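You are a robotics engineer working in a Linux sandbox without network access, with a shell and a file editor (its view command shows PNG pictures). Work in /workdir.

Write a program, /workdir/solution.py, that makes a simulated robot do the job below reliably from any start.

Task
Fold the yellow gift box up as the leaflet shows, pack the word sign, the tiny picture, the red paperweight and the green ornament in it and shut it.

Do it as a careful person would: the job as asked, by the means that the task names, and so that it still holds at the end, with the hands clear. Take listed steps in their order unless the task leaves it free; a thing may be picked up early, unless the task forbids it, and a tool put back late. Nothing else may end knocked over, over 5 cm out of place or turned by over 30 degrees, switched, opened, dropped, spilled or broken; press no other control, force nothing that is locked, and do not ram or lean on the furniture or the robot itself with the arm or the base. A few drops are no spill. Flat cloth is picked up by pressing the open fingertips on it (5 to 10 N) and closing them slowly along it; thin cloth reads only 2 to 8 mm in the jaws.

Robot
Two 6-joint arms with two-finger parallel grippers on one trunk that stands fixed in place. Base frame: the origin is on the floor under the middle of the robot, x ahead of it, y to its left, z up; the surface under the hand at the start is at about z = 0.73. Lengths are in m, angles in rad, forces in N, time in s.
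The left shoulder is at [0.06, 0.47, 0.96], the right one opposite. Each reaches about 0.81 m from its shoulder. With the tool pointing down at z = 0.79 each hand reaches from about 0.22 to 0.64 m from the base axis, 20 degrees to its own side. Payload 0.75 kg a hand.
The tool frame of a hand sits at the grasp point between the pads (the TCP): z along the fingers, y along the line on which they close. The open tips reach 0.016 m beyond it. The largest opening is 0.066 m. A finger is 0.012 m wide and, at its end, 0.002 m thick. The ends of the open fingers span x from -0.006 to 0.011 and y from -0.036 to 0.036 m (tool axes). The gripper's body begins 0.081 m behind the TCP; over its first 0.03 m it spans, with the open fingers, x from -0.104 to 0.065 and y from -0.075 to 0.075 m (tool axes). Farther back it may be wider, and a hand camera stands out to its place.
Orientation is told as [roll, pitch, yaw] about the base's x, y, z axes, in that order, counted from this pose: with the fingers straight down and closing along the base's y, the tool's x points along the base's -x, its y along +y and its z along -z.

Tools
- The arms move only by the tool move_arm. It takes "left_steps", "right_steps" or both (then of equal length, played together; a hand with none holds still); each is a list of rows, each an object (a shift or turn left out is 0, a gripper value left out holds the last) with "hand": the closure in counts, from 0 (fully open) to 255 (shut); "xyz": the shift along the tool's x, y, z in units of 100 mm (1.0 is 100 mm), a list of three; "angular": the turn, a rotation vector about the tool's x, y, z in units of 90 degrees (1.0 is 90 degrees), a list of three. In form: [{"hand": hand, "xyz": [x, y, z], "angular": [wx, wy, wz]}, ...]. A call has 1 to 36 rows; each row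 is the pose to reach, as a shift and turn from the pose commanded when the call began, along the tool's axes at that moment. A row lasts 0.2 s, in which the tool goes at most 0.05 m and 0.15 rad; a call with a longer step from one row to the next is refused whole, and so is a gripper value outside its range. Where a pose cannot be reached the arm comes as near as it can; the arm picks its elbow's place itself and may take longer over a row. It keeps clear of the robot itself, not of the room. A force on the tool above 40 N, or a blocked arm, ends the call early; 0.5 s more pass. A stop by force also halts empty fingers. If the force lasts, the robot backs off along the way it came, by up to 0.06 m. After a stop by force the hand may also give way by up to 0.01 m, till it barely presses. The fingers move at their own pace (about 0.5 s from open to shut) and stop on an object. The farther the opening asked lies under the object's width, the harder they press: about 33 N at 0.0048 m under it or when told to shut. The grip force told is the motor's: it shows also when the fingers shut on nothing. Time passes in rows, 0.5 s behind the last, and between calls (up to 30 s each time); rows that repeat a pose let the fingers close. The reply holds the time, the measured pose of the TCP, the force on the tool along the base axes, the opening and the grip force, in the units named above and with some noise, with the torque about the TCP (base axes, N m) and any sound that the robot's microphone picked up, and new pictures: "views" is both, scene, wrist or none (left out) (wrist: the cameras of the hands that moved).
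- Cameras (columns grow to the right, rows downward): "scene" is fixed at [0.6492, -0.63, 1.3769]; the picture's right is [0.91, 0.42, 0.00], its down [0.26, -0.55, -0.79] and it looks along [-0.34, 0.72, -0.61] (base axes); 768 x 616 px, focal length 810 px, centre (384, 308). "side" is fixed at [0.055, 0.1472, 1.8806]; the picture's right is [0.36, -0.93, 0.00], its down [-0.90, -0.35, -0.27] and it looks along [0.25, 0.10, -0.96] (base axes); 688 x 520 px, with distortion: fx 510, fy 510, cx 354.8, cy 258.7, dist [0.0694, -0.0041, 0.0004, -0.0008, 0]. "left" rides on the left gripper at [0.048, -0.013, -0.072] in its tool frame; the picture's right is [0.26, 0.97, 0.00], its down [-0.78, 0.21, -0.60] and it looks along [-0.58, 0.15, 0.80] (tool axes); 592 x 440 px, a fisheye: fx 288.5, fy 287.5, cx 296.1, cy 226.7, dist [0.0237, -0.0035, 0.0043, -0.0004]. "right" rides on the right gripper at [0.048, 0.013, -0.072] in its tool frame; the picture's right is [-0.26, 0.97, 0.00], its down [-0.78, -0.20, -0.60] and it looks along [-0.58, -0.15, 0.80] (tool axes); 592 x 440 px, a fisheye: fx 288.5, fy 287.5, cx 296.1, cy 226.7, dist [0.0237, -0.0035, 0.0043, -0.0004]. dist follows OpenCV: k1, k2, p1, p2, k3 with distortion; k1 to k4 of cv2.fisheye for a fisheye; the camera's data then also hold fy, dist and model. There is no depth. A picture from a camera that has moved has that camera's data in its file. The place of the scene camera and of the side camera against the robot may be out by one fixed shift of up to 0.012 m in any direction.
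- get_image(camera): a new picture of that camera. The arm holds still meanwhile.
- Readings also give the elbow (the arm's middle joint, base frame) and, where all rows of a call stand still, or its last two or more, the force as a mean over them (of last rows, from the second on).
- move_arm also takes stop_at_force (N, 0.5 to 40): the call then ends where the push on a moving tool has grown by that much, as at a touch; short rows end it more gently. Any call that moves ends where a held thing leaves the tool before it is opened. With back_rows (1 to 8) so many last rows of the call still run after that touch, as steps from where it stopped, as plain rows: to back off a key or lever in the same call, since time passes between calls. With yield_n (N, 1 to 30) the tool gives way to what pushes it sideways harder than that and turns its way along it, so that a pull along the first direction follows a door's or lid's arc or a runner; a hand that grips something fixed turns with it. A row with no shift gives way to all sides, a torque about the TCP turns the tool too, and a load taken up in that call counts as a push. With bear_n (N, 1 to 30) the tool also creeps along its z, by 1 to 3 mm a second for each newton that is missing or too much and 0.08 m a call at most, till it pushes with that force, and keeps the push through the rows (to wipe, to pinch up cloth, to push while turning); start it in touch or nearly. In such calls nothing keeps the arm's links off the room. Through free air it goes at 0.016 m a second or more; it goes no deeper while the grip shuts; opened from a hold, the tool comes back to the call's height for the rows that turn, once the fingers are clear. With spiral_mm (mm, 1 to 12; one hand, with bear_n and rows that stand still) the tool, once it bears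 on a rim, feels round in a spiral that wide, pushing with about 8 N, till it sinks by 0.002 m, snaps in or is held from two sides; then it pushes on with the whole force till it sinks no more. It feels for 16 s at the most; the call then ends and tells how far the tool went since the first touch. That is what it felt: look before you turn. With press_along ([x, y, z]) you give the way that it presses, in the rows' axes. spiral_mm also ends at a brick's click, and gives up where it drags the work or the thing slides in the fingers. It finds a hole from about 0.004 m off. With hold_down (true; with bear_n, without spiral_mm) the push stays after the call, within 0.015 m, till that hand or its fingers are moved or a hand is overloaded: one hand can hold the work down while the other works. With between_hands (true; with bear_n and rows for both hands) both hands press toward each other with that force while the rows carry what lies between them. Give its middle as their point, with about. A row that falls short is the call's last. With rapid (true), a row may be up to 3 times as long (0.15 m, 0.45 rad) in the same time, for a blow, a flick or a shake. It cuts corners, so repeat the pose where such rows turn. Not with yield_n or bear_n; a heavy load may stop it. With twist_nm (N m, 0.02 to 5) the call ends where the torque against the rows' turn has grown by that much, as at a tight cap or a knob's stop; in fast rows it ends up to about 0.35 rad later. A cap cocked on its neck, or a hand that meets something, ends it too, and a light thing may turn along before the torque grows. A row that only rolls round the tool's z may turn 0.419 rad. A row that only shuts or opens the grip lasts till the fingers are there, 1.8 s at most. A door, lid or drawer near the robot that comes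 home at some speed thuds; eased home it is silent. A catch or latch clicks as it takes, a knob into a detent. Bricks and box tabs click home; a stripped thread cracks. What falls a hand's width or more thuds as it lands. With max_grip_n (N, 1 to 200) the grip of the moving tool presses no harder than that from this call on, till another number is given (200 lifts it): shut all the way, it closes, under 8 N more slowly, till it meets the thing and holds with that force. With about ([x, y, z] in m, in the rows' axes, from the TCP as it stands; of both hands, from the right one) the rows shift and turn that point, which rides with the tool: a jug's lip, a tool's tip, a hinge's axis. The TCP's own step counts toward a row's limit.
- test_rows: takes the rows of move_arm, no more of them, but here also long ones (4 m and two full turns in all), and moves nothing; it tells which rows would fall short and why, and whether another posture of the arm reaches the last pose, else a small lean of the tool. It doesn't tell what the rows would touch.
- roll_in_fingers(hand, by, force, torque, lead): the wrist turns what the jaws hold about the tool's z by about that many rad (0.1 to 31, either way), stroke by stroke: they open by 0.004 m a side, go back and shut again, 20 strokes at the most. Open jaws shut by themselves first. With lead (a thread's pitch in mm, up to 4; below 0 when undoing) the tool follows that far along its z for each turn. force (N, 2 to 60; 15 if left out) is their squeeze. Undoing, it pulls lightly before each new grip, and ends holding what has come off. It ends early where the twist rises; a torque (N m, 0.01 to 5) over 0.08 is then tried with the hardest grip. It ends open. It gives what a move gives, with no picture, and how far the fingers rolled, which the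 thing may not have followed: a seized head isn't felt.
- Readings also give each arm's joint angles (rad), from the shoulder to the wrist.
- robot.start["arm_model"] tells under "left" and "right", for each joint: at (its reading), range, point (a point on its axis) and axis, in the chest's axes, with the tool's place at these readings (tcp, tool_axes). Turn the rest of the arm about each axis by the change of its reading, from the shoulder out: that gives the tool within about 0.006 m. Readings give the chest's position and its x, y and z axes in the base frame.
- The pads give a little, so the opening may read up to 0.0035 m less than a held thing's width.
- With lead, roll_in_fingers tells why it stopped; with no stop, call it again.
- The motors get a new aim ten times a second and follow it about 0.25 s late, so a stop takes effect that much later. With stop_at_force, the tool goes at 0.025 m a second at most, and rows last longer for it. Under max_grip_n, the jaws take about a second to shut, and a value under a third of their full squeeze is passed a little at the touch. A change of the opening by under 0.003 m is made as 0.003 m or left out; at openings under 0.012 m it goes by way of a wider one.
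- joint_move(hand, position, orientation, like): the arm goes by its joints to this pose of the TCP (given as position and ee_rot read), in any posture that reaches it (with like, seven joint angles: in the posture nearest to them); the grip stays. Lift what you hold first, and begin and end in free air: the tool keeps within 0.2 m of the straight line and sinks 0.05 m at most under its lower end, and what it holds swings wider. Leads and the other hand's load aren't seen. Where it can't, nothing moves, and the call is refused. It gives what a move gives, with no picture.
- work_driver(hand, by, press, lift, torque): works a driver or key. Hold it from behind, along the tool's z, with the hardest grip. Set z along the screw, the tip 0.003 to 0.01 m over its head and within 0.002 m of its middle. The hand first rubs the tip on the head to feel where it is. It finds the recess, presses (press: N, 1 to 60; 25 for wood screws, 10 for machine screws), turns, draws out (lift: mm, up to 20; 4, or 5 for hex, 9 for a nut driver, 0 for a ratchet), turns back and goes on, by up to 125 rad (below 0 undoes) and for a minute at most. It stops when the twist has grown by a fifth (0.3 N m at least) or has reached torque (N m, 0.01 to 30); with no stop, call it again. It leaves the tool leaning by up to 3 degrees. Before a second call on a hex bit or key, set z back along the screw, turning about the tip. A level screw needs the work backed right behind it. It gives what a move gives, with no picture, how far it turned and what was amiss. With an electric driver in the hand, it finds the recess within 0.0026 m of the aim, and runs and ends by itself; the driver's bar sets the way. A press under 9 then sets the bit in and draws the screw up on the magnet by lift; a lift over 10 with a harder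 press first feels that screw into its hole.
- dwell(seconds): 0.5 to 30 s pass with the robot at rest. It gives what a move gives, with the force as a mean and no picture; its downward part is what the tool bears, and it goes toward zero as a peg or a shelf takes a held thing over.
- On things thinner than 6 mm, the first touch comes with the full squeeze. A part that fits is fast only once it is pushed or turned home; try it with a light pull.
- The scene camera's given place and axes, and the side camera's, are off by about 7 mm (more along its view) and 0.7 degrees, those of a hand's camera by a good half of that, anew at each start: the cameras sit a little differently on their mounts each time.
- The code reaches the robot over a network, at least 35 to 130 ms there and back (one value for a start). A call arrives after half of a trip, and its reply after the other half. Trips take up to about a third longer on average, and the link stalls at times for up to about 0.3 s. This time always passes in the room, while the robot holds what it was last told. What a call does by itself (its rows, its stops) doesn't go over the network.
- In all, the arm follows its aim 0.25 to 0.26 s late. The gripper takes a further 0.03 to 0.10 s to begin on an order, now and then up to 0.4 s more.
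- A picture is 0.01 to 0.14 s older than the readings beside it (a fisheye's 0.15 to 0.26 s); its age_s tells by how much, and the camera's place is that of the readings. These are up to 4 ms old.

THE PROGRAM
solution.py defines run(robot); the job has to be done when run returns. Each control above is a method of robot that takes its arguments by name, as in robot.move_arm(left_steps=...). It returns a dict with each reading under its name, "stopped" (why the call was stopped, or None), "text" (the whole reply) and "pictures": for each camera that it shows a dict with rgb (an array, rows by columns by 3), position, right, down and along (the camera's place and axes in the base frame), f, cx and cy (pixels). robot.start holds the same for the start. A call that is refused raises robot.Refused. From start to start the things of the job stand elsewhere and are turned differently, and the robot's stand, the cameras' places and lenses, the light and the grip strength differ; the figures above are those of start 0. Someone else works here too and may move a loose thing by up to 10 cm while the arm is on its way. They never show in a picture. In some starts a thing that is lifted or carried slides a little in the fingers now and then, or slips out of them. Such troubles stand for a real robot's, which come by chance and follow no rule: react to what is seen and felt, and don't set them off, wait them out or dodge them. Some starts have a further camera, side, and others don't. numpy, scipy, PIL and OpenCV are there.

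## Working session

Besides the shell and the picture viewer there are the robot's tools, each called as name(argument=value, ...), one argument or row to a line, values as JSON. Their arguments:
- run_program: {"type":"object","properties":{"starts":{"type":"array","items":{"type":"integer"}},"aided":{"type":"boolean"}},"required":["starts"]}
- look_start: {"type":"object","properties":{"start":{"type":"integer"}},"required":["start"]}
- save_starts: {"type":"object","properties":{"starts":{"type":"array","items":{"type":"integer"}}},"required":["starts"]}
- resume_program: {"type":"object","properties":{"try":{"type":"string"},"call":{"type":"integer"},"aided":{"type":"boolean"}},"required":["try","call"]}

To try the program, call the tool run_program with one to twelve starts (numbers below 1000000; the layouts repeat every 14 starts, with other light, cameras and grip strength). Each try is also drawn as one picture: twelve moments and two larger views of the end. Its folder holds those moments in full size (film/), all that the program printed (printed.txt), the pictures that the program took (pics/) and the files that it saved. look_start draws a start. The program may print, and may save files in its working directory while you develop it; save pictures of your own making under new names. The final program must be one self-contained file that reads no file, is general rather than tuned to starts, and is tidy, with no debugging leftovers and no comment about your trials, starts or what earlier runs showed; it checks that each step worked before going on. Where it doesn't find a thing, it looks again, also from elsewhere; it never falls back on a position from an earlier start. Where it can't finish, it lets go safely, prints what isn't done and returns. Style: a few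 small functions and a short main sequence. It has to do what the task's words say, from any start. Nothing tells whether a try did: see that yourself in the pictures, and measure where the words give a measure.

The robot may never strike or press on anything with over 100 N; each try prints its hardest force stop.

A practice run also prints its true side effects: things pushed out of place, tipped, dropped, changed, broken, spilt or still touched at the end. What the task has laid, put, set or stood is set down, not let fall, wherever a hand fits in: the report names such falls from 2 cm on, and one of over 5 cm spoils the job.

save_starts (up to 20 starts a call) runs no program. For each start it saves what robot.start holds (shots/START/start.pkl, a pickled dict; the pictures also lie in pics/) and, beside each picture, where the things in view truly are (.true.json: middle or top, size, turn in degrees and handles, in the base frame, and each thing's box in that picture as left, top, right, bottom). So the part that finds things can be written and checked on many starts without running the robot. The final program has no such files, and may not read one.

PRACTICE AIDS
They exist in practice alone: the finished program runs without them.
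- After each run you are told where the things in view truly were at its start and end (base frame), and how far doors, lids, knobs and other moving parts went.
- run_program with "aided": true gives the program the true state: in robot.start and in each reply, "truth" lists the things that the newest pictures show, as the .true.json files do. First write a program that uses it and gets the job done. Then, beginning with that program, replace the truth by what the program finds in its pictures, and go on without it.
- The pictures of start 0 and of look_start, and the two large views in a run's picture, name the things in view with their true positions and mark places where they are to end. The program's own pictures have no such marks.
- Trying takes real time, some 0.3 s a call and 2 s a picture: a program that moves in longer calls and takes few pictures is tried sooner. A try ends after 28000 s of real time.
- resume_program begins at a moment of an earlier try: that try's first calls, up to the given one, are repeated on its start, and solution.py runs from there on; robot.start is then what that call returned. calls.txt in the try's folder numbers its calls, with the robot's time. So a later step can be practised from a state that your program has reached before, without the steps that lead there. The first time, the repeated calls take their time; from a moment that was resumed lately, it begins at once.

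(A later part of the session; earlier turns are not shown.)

```bash
cd /workdir; cat src/p6.py
```

```text
# ---------------------------------------------------------------- moving about and looking

# Ways to look at a point: the camera's height, and the hand's tilt, swing and roll.
SURVEY = [(0.25, 5, 0, 0), (0.18, 0, 50, 15), (0.17, 10, -50, -15), (0.16, 0, 0, 25), (0.16, 15, 20, -25), (0.16, 0, -20, 0)]
LOOKS = [(0.22, 5, 0, 0), (0.18, 28, 20, 0), (0.3, 10, -25, 0), (0.3, 20, 25, 0), (0.34, 0, 0, 0)]
Hold = namedtuple('Hold', 'worth arm pose finger hull')


def vantage(arm, target, height, tilt, swing, roll):
    """The tool's pose from which the hand's camera sees the target well."""
    outward = unit((target - arm.shoulder) * (1, 1, 0))
    R = turn(outward, roll) @ lean(turn(Z, swing) @ outward, tilt)
    ray = R @ (-sin(18), 0, cos(18))
    T = pose(target + ray * height / ray[2] - R @ (0.048, 0, -0.072), R)
    wrist = backed(T, 200)[:3, 3] - arm.shoulder
    beyond = max(0, norm(wrist[:2]) - np.sqrt(0.575 ** 2 - wrist[2] ** 2))
    return moved(T, -unit(wrist * (1, 1, 0)) * beyond * 1000)


class Job(Rig):
    """The robot, with what it knows of the box, the table and the gifts, and the hold that it has on the box."""

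    def __init__(self, robot):
        super().__init__(robot)
        self.box, self.table, self.around, self.gifts, self.hold = Box(0.35, 0.1, 0, {}), None, [], {}, None

    def fly(self, arm, T, grip=None, rest=1):
        """Goes to a pose by the joints, in an arch where that keeps the hand clearer of everything."""
        if arm.astray:
            self.regain(arm)
        things = cloud(self.box.standing(), *self.around, *self.other(arm).hull())
        start, end = arm.q + arm.offset, arm.joints(T)
        shares = np.linspace(0, 1, int(max(np.abs(end - start).max() / 0.09, gap(arm.pose, T)[0] / 0.035)) + 2)[1:]
        routes = []
        for height in (0, 40, 80, 130):
            route = [moved(arm.chain(start + (end - start) * t)[0], Z * height * min(1, 4 * t, 4 - 4 * t)) for t in shares]
            hulls, room = arm.sweep(route, arm.opening)
            if hulls is not None:
                room = min(30, room + 20, distance(things, hulls), (hulls[..., 2].min() - TABLE) * 1000)
            routes.append((room - height / 50, route))
        room, route = max(routes, key=lambda option: option[0])
        if 0 <= room < 6:
            raise Trouble('the %s hand has no free way' % arm.name)
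        self.go(arm, *route, step=45, grip=grip, rest=rest)

    def park(self, arm):
        T = pose([0.3, -0.3 * arm.side, 0.98], DOWN)
        if max(gap(arm.pose, T)) > 0.05:
            self.fly(arm, T)

    def descend(self, arm, T, grip, slanting=False):
        """Comes to 5 mm short of a pose, from above or along the fingers."""
        short = [backed(T, mm) if slanting else moved(T, Z * mm) for mm in (75, 20, 5)]
        self.fly(arm, short[0], grip)
        self.go(arm, short[1])
        self.go(arm, short[2], step=5)

    def rise(self, arm, mm=70):
        T = arm.pose
        self.go(arm, T, step=6, rest=0)
        self.go(arm, moved(T, Z * mm), step=20)

    def skim(self, arm, poses, forces, grip, finger):
        """Feels for the table and takes a fingertip through the poses a hair above it. Gives the lift (mm) that this took."""
        self.descend(arm, poses[0], grip)
        self.bear(arm, [moved(poses[0], Z * h) for h in (3, 1, 0, -1)], [-Z * f for f in (0, 0, 1, 2)], finger)
        floor = arm.point(finger)[2]
        for lift in np.arange(-0.8, 3, 0.4):
            self.bear(arm, [moved(poses[0], Z * lift)], [0 * Z])
            if arm.point(finger)[2] > floor + 0.0004:
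                break
        for T, force in zip(poses[1:], forces):
            self.bear(arm, [moved(T, Z * lift)], [force], finger)
            lift += np.clip(1.2 - (arm.point(finger)[2] - floor) * 1000 + (arm.force > 25), -0.7, 1) / 2
        return lift

    def press(self, hold, force, against=0):
        """Presses the base down with a fingertip, and holds against what the other hand will do."""
        self.hold = hold
        self.descend(hold.arm, hold.pose, 0)
        steps = (3, 0, 0), (1, 0, 0), (0, 0.2, 0), (0, 0.5, 0), (0, 0.8, 0), (0, 1, 0), (0, 1, 0.5), (0, 1, 1)
        self.bear(hold.arm, [moved(hold.pose, Z * h) for h, _, _ in steps], [against * u - Z * force * t for _, t, u in steps], hold.finger)

    def clamp(self, arm, T, opening=46):
        """Takes card by its faces."""
        self.descend(arm, T, opening, slanting=True)
        self.go(arm, T, step=3)
        self.go(arm, T, grip=0, rest=3, free=False)
        if not 0.7 < arm.opening < 14:
            raise Trouble('the %s hand missed the card' % arm.name)

    def pinch(self, hold):
        self.hold = hold
        self.clamp(hold.arm, hold.pose)

    def weigh_down(self, force):
        self.bear(self.hold.arm, [self.hold.pose] * 3, [-Z * force * share / 3 for share in (1, 2, 3)])

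    def work(self, arm, poses, forces, finger=TIP):
        """Moves a hand against the forces, while the other one weighs the box down and holds against them."""
        other = self.hold.arm
        orders = {arm: arm.orders(poses, forces, finger),
                  other: other.orders([self.hold.pose] * len(poses), [-force * (1, 1, 0) - Z * 14 for force in forces])}
        self.play({hand: Q + Q[-1:] for hand, Q in orders.items()})

    def withdraw(self, arm):
        """Opens the jaws off any card, draws the hand back along its fingers and parks it."""
        if arm.astray:
            self.regain(arm)
        T = arm.pose
        if T[2, 3] < TABLE + 0.2:
            self.go(arm, T, grip=max(arm.opening + 8, 30) if arm.opening > 0.7 else 0, rest=2, free=False, max_grip_n=200)
            self.go(arm, max(backed(T, 70), moved(T, Z * 70), key=lambda away: arm.sweep([away], 30)[1] > 0))
        self.park(arm)

    def let_go(self):
        """Takes both hands off the box, the one that holds it last."""
        holder, self.hold = self.hold and self.hold.arm, None
        for arm in sorted(self.arms, key=lambda arm: arm is holder):
            self.withdraw(arm)

    def snap(self, arm):
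        return View(self.call('get_image', camera=arm.name)['pictures'][arm.name], self.arms, arm)

    def look(self, arm, target, *way):
        self.fly(arm, vantage(arm, target, *way), OPEN, rest=2)
        return self.snap(arm)

    def overview(self):
        """Views from the fixed cameras."""
        cameras = [name for name in self.robot.start['pictures'] if name not in HANDS]
        return [View(self.call('get_image', camera=name)['pictures'][name], self.arms) for name in cameras]

    def survey(self):
        """Finds the flat blank and what stands around it, and learns the arms' errors from views of it."""
        for _ in range(3):
            self.let_go()
            self.box, views = search(self.box, self.overview(), range(-180, 180, 4)), []
            for arm in self.arms:
                arm.offset, arm.mount = np.zeros((2, 6))
                for way in SURVEY:
                    views.append(self.look(arm, self.box.point(-Y * 30 * arm.side), *way))
                    if len(views) == 1:
                        self.box = search(self.box, views, self.box.yaw + np.arange(-12, 13, 3))
                    radii = (40, 30, 20, 12, 6, 3, 2) if way is SURVEY[0] else (20, 10, 5, 2)
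                    self.box, share = calibrate(self.box, views, self.arms[:self.arms.index(arm) + 1], radii)
                self.park(arm)
            if share > 0.85:
                self.table = Table(views)
                self.around = self.table.tall + self.table.low
                return
        raise Trouble('the flat box is not to be seen')

    def observe(self, expected={}):
        """Looks where the box is now and how far these creases are folded, from more sides if that is in doubt."""
        spot = np.mean([PANELS[name].outline.mean(0) for name in expected or ['base']], 0) / 2
        free = [arm for arm in self.arms if not self.hold or arm is not self.hold.arm]
        views, likely = [], {name: (angle, self.box.angles[name]) for name, angle in expected.items()}
        for arm, way in zip(free * 5, LOOKS):
            try:
                views.append(self.look(arm, self.box.point((*spot, 20)), *way))
            except Trouble:
                continue
            if len(free) > 1:
                self.park(arm)
            if len(views) < 2:
                continue
            guesses = [self.box.bent(expected), self.box][:1 + bool(expected)]
            if len(views) > 2:
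                guesses += [search(guess, views, guess.yaw + np.arange(-60, 61, 4)) for guess in guesses]
            box = max((recognise(guess, views, likely) for guess in guesses), key=lambda box: agreement(box, views))
            if certainty(box, views) > 0.62:
                self.box = box
                return
        raise Trouble('the box is not to be made out')


# ---------------------------------------------------------------- planning

Plan = namedtuple('Plan', 'worth arm choice hold')
# Points about which the flat blank can be turned, and points of its edge that can be pushed, with the way into it.
PIVOTS = [(x, y) for x in (-105, -50, 0, 50, 105) for y in (-90, -45, 0, 45, 90, 150, 210)] + [(-60, -135), (0, -135), (60, -135)]
PUSHES = [(x * s, y, way * (s, 1, 1)) for s in (1, -1) for x, y, way in ((112.5, 190, -X), (82, -138, -X), (50, 273, -Y), (48, -157.4, Y))]


def presses(job, box, arm, spots):
    """The ways for an arm to press the base down at one of the spots."""
    things, outward = cloud(box.standing(), *job.around), -box.local(arm.shoulder) * (1, 1, 0)
    for (rank, spot), tilt, swing, spin in product(enumerate(spots), (10, 25, 40), (0, -35, 35, -70, 70), (0, -45, 45, 90)):
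        R = lean(turn(Z, swing) @ outward, tilt) @ turn(Z, spin)
        T = box.tool((*spot, CARD), R, toe(R))
        hulls, room = arm.sweep([T, moved(T, Z * 75)], 0)
        if room > 3:
            cost = rank + tilt / 15 + abs(swing) / 70 + abs(spin) / 90
            yield Hold(min(room, 25, 2 * distance(things, hulls)) - cost, arm, T, toe(R), hulls[0])


def astride(box, name, spot, into, flip, cant=0):
    """The tool's pose with the fingertips on both faces of a panel at a spot, entered along a direction in the panel."""
    M = folded(box.angles)[name]
    return box.tool(apply(M, (*spot, CARD / 2)), M[:3, :3] @ aim(into, np.cross(into, Z) * flip) @ turn(Y, cant), TIP)


def pinches(job, box, arm, spots, angles, moves=(np.eye(4),)):
    """The ways for an arm to pinch a wall at one of the spots, (wall, x, y), and of the angles, and to make these moves with it."""
    things = cloud(box.standing(('left side', 'right side', 'front', 'top', 'inner', 'left front ear', 'right front ear')), *job.around)
    for (rank, (name, *spot)), angle, flip, cant in product(enumerate(spots), angles, (1, -1), (0, -20, 20, -35, 35, -50, 50)):
        T = astride(box.bent({name: angle}), name, spot, -PANELS[name].way, flip, cant)
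        T = moved(T, box.way(Y * 3.5 * (name == 'front')))
        hulls, room = arm.sweep([backed(T, 60)] + [move @ T for move in moves], 30)
        if room > 3:
            yield Hold(min(room, 25, 2 * distance(things, hulls)) - rank - abs(cant) / 15 - (angle - angles[0]) / 3, arm, T, TIP, hulls[1])


def plan(job, options, holds, spared=()):
    """Picks an arm, one of the options (cost, choice, poses, opening) for it and a hold for the other arm, with most room."""
    things, best = cloud(*job.around, *spared), Plan(0, None, None, None)
    for arm in job.arms:
        ways = []
        for cost, choice, poses, opening in options:
            hulls, room = arm.sweep(poses, opening)
            if room - cost > best.worth:
                ways.append((min(room, 25, 2 * distance(things, hulls)) - cost, choice, hulls))
        other = job.other(arm)
        grips = sorted(holds(other) if ways else [], key=lambda hold: -hold.worth)
        for worth, choice, hulls in sorted(ways, key=lambda way: -way[0])[:12]:
            swept = cloud(*hulls)
            for hold in grips:
                bonus = (worth + hold.worth) / 10
                if min(worth, hold.worth) + bonus <= best.worth:
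                    break
                room = min(worth, hold.worth, distance(swept, hold.hull) - 12)
                if room > 0 and room + bonus > best.worth:
                    best = Plan(room + bonus, arm, choice, hold)
    return best


def route_to(job, goal):
    """Places for the box on its way to a goal, clear of the things on the table."""
    box, routes = job.box, []
    start, change = np.array([box.x, box.y, box.yaw]), np.array([goal.x - box.x, goal.y - box.y, goal.yaw - box.yaw])
    for x, y in product((0, -0.03, 0.03), (0, 0.03, -0.03, 0.06)):
        route = [box.at(*start + change * t + np.array([x, y, 0]) * sin(180 * t)) for t in np.linspace(0, 1, 7)]
        routes.append((min(15, *map(job.table.room_for, route[1:])) - 50 * np.hypot(x, y), route))
    return max(routes, key=lambda option: option[0])[1]


def carry(job, goal):
    """Slides the box towards a goal by a wall, as far as one grip reaches."""
    box, route = job.box, route_to(job, goal)
    spots, angles = [(name, 104 * side_of(name), y) for y in (0, 20, -20) for name in SIDES if box.angles[name] > 60], (88, 96)
    if box.angles['front'] > 75:
        spots, angles = [('front', x, -92) for x in (0, 30, -30)], [90]
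    for last in range(len(route), 1, -1):
        moves = [place.T @ inv(box.T) for place in route[:last]]
        holds = [hold for arm in job.arms for hold in pinches(job, box, arm, spots, angles, moves)]
        if holds:
            break
    else:
        raise Trouble('the box cannot be moved')
    hold = max(holds, key=lambda hold: hold.worth)
    job.pinch(hold)
    job.go(hold.arm, *[moved(move @ hold.pose, Z * 2) for move in moves], moves[-1] @ hold.pose, step=10, free=False)
    job.box = route[last - 1]


def swivelled(box, pivot, degrees):
    place = Frame(box.x, box.y, box.yaw + degrees)
    return box.at(*(box.point((*pivot, 0)) - place.way((*pivot, 0)) / 1000)[:2], place.yaw)


def plan_swivel(job, goal):
    """The way to turn the flat blank about one fingertip, pushing an edge with another, that ends nearest a goal."""
    box = job.box
    routes = [(pivot, [swivelled(box, pivot, a) for a in np.linspace(0, angle, 13)])
              for pivot, angle in product(PIVOTS, np.r_[-50:-5:6, 8:51:6])]
    routes.sort(key=lambda option: norm(np.divide(gap(option[1][-1].T, goal.T), (0.1, 1))))
    for pivot, route in routes:
        if min(map(job.table.room_for, route[::3])) < min(8, job.table.room_for(box) - 3):
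            continue
        options = []
        for (x, y, inward), tilt, spin in product(PUSHES, (30, 20), (0, 90, -90, 180)):
            R, lever = lean(-inward, tilt) @ turn(Z, spin), np.cross((x - pivot[0], y - pivot[1], 0), inward)[2]
            tips = [(box, (x, y, 0) - inward * 12)] + [(place, (x, y, 0) - inward * 2) for place in route]
            poses = [place.tool(tip, R, toe(R)) for place, tip in tips]
            if lever * np.sign(route[-1].yaw - box.yaw) > 120:
                options.append(((30 - tilt) / 2, (route, poses, inward, toe(R)), poses[::4] + poses[-1:], 0))
        found = plan(job, options, lambda arm: presses(job, box, arm, [pivot]))
        if found.worth > 8:
            return found
    raise Trouble('the flat box cannot be turned')


def swivel(job, goal):
    """Turns the flat blank towards a goal. The pushing fingertip trails its hand, so that it cannot dig into the table."""
    _, arm, (route, poses, inward, finger), hold = plan_swivel(job, goal)
    job.press(hold, 10)
    job.skim(arm, poses, [place.way(inward * 2) for place in route], 0, finger)
    job.go(arm, moved(arm.pose, route[-1].way(Z * 3 - inward * 8)), step=4, free=False)
    job.rise(arm)
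    job.box = route[-1]


def settle(job, planner, station, enough=np.inf):
    """Gives a step's plan. Unless the hands have enough room as it is, the box is first brought to a station, or near it."""
    shifts = product((0, -15, 15, -30, 30), (0, 15, -15, 30, -30), (0, 7, -7, 14, -14))
    goals = [(norm((x, y, 2.5 * yaw)), job.box.at(*np.add(station, (x / 1000, y / 1000, yaw)))) for x, y, yaw in shifts]
    goals.sort(key=lambda option: option[0] + 3 * max(0, 15 - job.table.room_for(option[1])))
    goal = next((goal for _, goal in goals[:60] if planner(goal).worth > 8), None)
    for moves in range(5 if goal else 0):
        found, near = planner(job.box), norm(np.divide(gap(job.box.T, goal.T), (0.012, 0.06))) < 1 + moves / 2
        if found.worth > (0 if near else enough):
            return found
        (carry if max(job.box.angles[name] for name in SIDES) > 60 else swivel)(job, goal)
        job.let_go()
        job.observe()
    raise Trouble('there is no place where both hands reach the box')
```

```bash
cd /workdir; cat src/p7.py
```

```text
# ---------------------------------------------------------------- folding the walls

# Places of the box (x, y, yaw) at which both arms can do a step.
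STATIONS = {'sides': (0.345, 0.11, -60), 'ears': (0.36, 0.14, -28), 'left front ear': (0.42, 0.165, -24),
            'front': (0.358, 0.078, -22), 'lid': (0.328, 0.13, -18), 'pack': (0.315, 0.08, -42)}
# A fingertip's way (y, z) from under the front wall till that stands.
STAND = [(-178, 3), (-151, 3), (-148, 12), (-142, 21), (-135, 29), (-127, 36), (-118, 42), (-108, 46), (-99, 44), (-93, 36), (-87, 28),
         (-80, 23), (-74, 22), (-74, 22)]
# The leading fingertip's way while it rolls the inner wall over and down: y, z, opening, tilt, push, press.
ROLL = [(-140, 42, 60, 12, 0, 0), (-122, 51, 60, 12, 0, 0), (-106, 60, 60, 12, 1, 0), (-91, 66, 60, 12, 2, 0), (-77, 68, 60, 12, 3, 0),
        (-65, 68, 60, 12, 3, 1), (-55, 64, 60, 12, 3, 2), (-47, 57, 60, 12, 3, 4), (-42, 49, 60, 12, 2, 5), (-41, 42, 54, 12, 1, 6),
        (-41, 36, 46, 12, 0, 7), (-42, 30, 40, 12, 0, 6), (-44, 24, 33, 10, 0, 6), (-44, 18, 33, 6, 0, 5), (-43, 13, 33, 2, 0, 4),
        (-43, 8, 33, 0, 0, 4)]
# The same for an inner wall that is already bent over: the trailing finger first brings the front wall upright.
REROLL = [(-62, 62, 66, 28, 0, 0), (-47, 58, 66, 28, 0, 0), (-31, 55, 66, 28, 2, 0), (-15, 54, 66, 28, 4, 0), (-25, 47, 54, 27, 5, 0),
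          (-34, 41, 43, 25, 5, 2), (-41, 35, 34, 21, 5, 5), (-42, 29, 30, 16, 4, 6), (-43, 23, 30, 11, 3, 6), (-43, 18, 30, 6, 3, 5),
          (-43, 13, 30, 2, 2, 4), (-43, 8, 30, 0, 1, 4)]


def opposite(name):
    return SIDES[1 - SIDES.index(name)]


def prise_stroke(box, name, y, R, angles, radius=210.5):
    """The poses that take the far edge of the blank up round a side's crease, and the way out to that edge in each."""
    far = Flap(opposite(name), y)
    far.crease = Flap(name, y).crease
    return [box.tool(far.under(a, radius), R, fingertip(R, -far.inward, 56)) for a in angles], [box.way(far.out(a)) for a in angles]


def plan_prise(job, box, name):
    plans, way = [], PANELS[name].way
    slants = list(product((30, 40, 15), (0, -25, 25))) if box.angles[opposite(name)] > 6 else [(7, 0)]
    for y in (0, -25, 25, -50, 50):
        options = []
        for (tilt, swing), flip in product(slants, (1, -1)):
            R = turn(Z, swing) @ lean(way, tilt, Y * flip)
            options.append((abs(swing) / 8 + abs(y) / 25, (y, R, tilt > 20), prise_stroke(box, name, y, R, (0, 13, 26, 40))[0], 56))
        plans.append(plan(job, options, lambda arm: presses(job, box, arm, [(102 * side_of(name), y)])))
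        if plans[-1].worth > 20:
            break
    return max(plans, key=lambda found: found.worth)


def prise_side(job, name, tried):
    """Holds a side down and opens the rest of the blank like a book, so that the side stays a little up afterwards.

    The far edge is taken up by a fingertip that pushes on it: by friction, or from below if it is off the table.
    """
    _, arm, (y, R, below), hold = settle(job, lambda box: plan_prise(job, box, name), STATIONS['sides'], 17)
    push, finger = 2 if below else (5.5, 7, 4.5)[tried % 3], fingertip(R, -PANELS[name].way, 56)
    angles = np.r_[[0] * 7, 0:3:0.3, 3:12, 12:24:1.5, 24:41:2]
    poses, ways = prise_stroke(job.box, name, y, R, angles, 210.5 - 5 * below)
    seating = np.r_[1.5, 3, 6, 6, 4, 2, 1, [0] * len(angles)]
    forces = [Z * (min(a, 0.8) - press) - way * push for a, way, press in zip(angles, ways, seating)]
    job.press(hold, 20, against=ways[0] * push * 0.5)
    nearing = [moved(poses[0], ways[0] * mm) for mm in np.r_[np.linspace(8 + 5 * below, 0, 4), 0, 0]]
    lift = job.skim(arm, nearing, [forces[7] * share for share in (0, 0, 0.2, 0.6, 1)], 56, finger)
    poses = [moved(T, Z * (lift - 1)) for T in poses]
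    job.bear(arm, poses, forces, finger)
    job.wait(8)
    job.bear(arm, poses[:17:-2], forces[:17:-2], finger)
    job.go(arm, moved(arm.pose, ways[0] * 18), step=5, rest=0)
    job.rise(arm, 50)
    job.let_go()


def side_stroke(box, flap, R, first=0, last=155):
    """The poses and forces that push a side wall far over, and the fingertip that does it."""
    angles, finger = np.r_[7, 7, 12:135:10, 137:last + 1:4.5], fingertip(R, -flap.inward, 36)
    angles = angles[angles > first - 25]
    tips = [np.maximum(flap.under(a, flap.length) - flap.out(max(a, 72)) * min(10, 5 + a / 12), (-np.inf, -np.inf, 2.5)) for a in angles]
    forces = [flap.out(a + 90) * np.interp(a, (0, 80, 130, 152), (0, 4, 5, 10)) + flap.inward * np.interp(a, (30, 80), (4, 0)) for a in angles]
    return [box.tool(tip, R, finger) for tip in tips], [box.way(force) * (a > first) for a, force in zip(angles, forces)], finger


def plan_side(job, box, name):
    plans = []
    for end in (1, -1):
        options = []
        for y, tilt, swing, flip in product((10, 30), (12, 24, 36), (0, -25, 25), (1, -1)):
            flap = Flap(name, y * end)
            R = turn(Z, swing) @ lean(flap.inward, tilt, Y * flip)
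            poses = side_stroke(box, flap, R)[0]
            options.append((y / 20 + tilt / 12 + abs(swing) / 8, (flap, R), poses[::4] + poses[-1:], 36))
        spots = [(x * side_of(name), y * end) for y in (0, -20) for x in (-10, -35)]
        plans.append(plan(job, options, lambda arm: presses(job, box, arm, spots)))
    return max(plans, key=lambda found: found.worth)


def fold_side(job, name, tried):
    """Gets a finger under a side wall and holds it far over, so that it springs back to upright."""
    _, arm, (flap, R), hold = settle(job, lambda box: plan_side(job, box, name), STATIONS['sides'], 17)
    poses, forces, finger = side_stroke(job.box, flap, R, job.box.angles[name] - 10, 155 + 5 * tried)
    outward = job.box.way(-flap.inward)
    start = moved(poses[0], outward * 9)
    job.press(hold, 22, against=outward * 4)
    job.descend(arm, start, 36, slanting=True)
    job.go(arm, start, step=3, free=False)
    job.bear(arm, [blend(start, poses[0], 0.5), poses[0]] + poses[:-5], [0 * Z, forces[0] / 3] + forces[:-5], finger)
    for T, force in zip(poses[-5:], forces[-5:]):
        if arm.force < 27:
            job.bear(arm, [T], [force], finger)
    job.wait(20)
    job.go(arm, *[moved(arm.pose, outward * mm + Z * h) for mm, h in ((30, 10), (40, 70))], step=10)
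    job.let_go()


def ear_stroke(box, name, R, last=145):
    """The poses and forces that push an ear far round, low down."""
    side, first = PANELS[name].parent, box.angles[name]
    angles = np.r_[first, first, first, np.linspace(first, last, 16)]
    places = [folded({side: min(90, box.angles[side] + 4), name: a})[name] for a in angles]
    tips = np.array([apply(M, (97 * side_of(name), 101 * PANELS[name].way[1], -3)) for M in places])
    tips[:3] += np.outer((1, 0.65, 0.3), 34 * PANELS[side].way if first < 0 else -21 * places[0][:3, 2])
    return [box.tool(tip, R, TIP) for tip in tips], [box.way(M[:3, 2]) * max(a - max(first, 0), 0) / 80 for M, a in zip(places, angles)]


def plan_ear(job, box, name):
    s, end, options = side_of(name), PANELS[name].way[1], []
    for swing, tilt, spin in product((0, -20, 20, -35), (40, 30, 50), (0, 180)):
        R = lean(turn(Z, swing * s * end) @ Y * -end, tilt) @ turn(Z, spin)
        poses = ear_stroke(box, name, R)[0]
        options.append((abs(tilt - 40) / 5 + abs(swing) / 5, R, poses[::6] + poses[-1:], 0))
    spots = [(x * s, y * end) for x, y in ((0, -20), (-35, -20), (0, -45), (-35, -45), (0, 10))]
    return plan(job, options, lambda arm: presses(job, box, arm, spots))


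def fold_ear(job, name, tried):
    _, arm, R, hold = settle(job, lambda box: plan_ear(job, box, name), STATIONS.get(name, STATIONS['ears']))
    job.press(hold, 18)
    poses, forces = ear_stroke(job.box, name, R, min(145 + 9 * tried, 165))
    job.descend(arm, poses[0], 0, slanting=True)
    job.go(arm, poses[0], step=3)
    job.bear(arm, poses, forces)
    job.wait(15)
    job.go(arm, *poses[-2:-9:-1], step=8, rest=0)
    job.rise(arm, 50)
    job.let_go()


def stand_stroke(box, R):
    return [box.tool((-30, y, z), R, toe(R)) for y, z in STAND]


def roll_stroke(box, x, flip):
    """The stages of rolling the inner wall over, and their poses."""
    stages = REROLL if box.angles['top'] + box.angles['inner'] > 55 else ROLL
    axes = [lean(Y, tilt, X * flip) for _, _, _, tilt, _, _ in stages]
    return stages, [box.tool((x, y, z), R, fingertip(R, Y, opening)) for (y, z, opening, *_), R in zip(stages, axes)]


def squeezing(box, x, flip, y, tilt):
    return box.tool((x, y, 8), lean(Y, tilt, X * flip), TIP)


def plan_front(job, box):
    options = []
    for x, flip, swing in product((-15, 0, 12), (1, -1), (20, 35, 0)):
        R = lean(turn(Z, swing) @ Y, 45)
        stand, roll = stand_stroke(box, R), roll_stroke(box, x, flip)[1]
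        poses = stand[::3] + [blend(stand[-1], roll[0], 0.5)] + roll[::3] + [squeezing(box, x, flip, -62, -4)]
        options.append((abs(swing - 20) / 10 + (x + 15) / 8, (x, R, flip), poses, 60))
    spots = [('left side', -110, y) for y in (20, 30, 10)]
    return plan(job, options, lambda arm: pinches(job, box, arm, spots, [87], [np.eye(4), box.tipped(230, 6)]))


def stand_front(job, arm, R):
    """Tips the box to get a finger under the front wall, and holds that wall upright so that its crease sets."""
    box, hold, poses = job.box, job.hold, stand_stroke(job.box, R)
    job.go(hold.arm, box.tipped(230, 6) @ hold.pose, step=5, free=False)
    job.descend(arm, poses[0], 0, slanting=True)
    job.go(arm, *poses[:2], step=5, free=False)
    job.go(hold.arm, hold.pose, step=5, free=False)
    job.weigh_down(14)
    job.work(arm, poses[2:], [box.way(Y * np.interp(y, (-150, -100, -73), (0, 2, 6.5))) for y, _ in STAND[2:]], toe(R))
    job.wait(20)
    back = [moved(poses[-1], box.way(-Y * mm)) for mm in (0, 5, 12, 22, 34, 55, 75)]
    job.work(arm, back, [box.way(Y * f) for f in (6, 4, 2, 1, 0, 0, 0)], toe(R))
    job.go(arm, moved(back[-1], Z * 60))


def latch_front(job, arm, x, flip):
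    """Rolls the inner wall over and down, squeezes it against the front wall and rocks it till its tabs click."""
    box, (stages, poses), job.heard = job.box, roll_stroke(job.box, x, flip), ''
    job.descend(arm, poses[0], stages[0][2])
    for T, (_, _, arm.grip, _, push, press) in zip(poses, stages):
        job.work(arm, [T], [box.way(Y * push - Z * press)])
    arm.grip = 0
    job.work(arm, [squeezing(box, x, flip, y, 0) for y in (-59, -61, -62, -62)], [0 * Z] * 4)
    for tilt in (12, -2, 12, -2, 15, -4, 15, 0):
        if 'click' not in job.heard:
            job.work(arm, [squeezing(box, x, flip, -65, tilt)] * 3, [0 * Z] * 3)
    job.work(arm, [squeezing(box, x, flip, -66, 0)] * 3, [0 * Z] * 3)
    job.go(arm, arm.pose, grip=OPEN, rest=4, free=False)
    job.rise(arm, 60)


def fold_front(job, name, tried):
    _, arm, (x, R, flip), hold = settle(job, lambda box: plan_front(job, box), STATIONS['front'])
    job.pinch(hold)
    if job.box.angles['front'] < 35:
        stand_front(job, arm, R)
    else:
        job.weigh_down(14)
    job.observe({'front': 53, 'top': job.box.angles['top'], 'inner': job.box.angles['inner']})
    if job.box.angles['front'] < 35:
        raise Trouble('the front wall did not come up')
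    latch_front(job, arm, x, flip)
    job.let_go()
```

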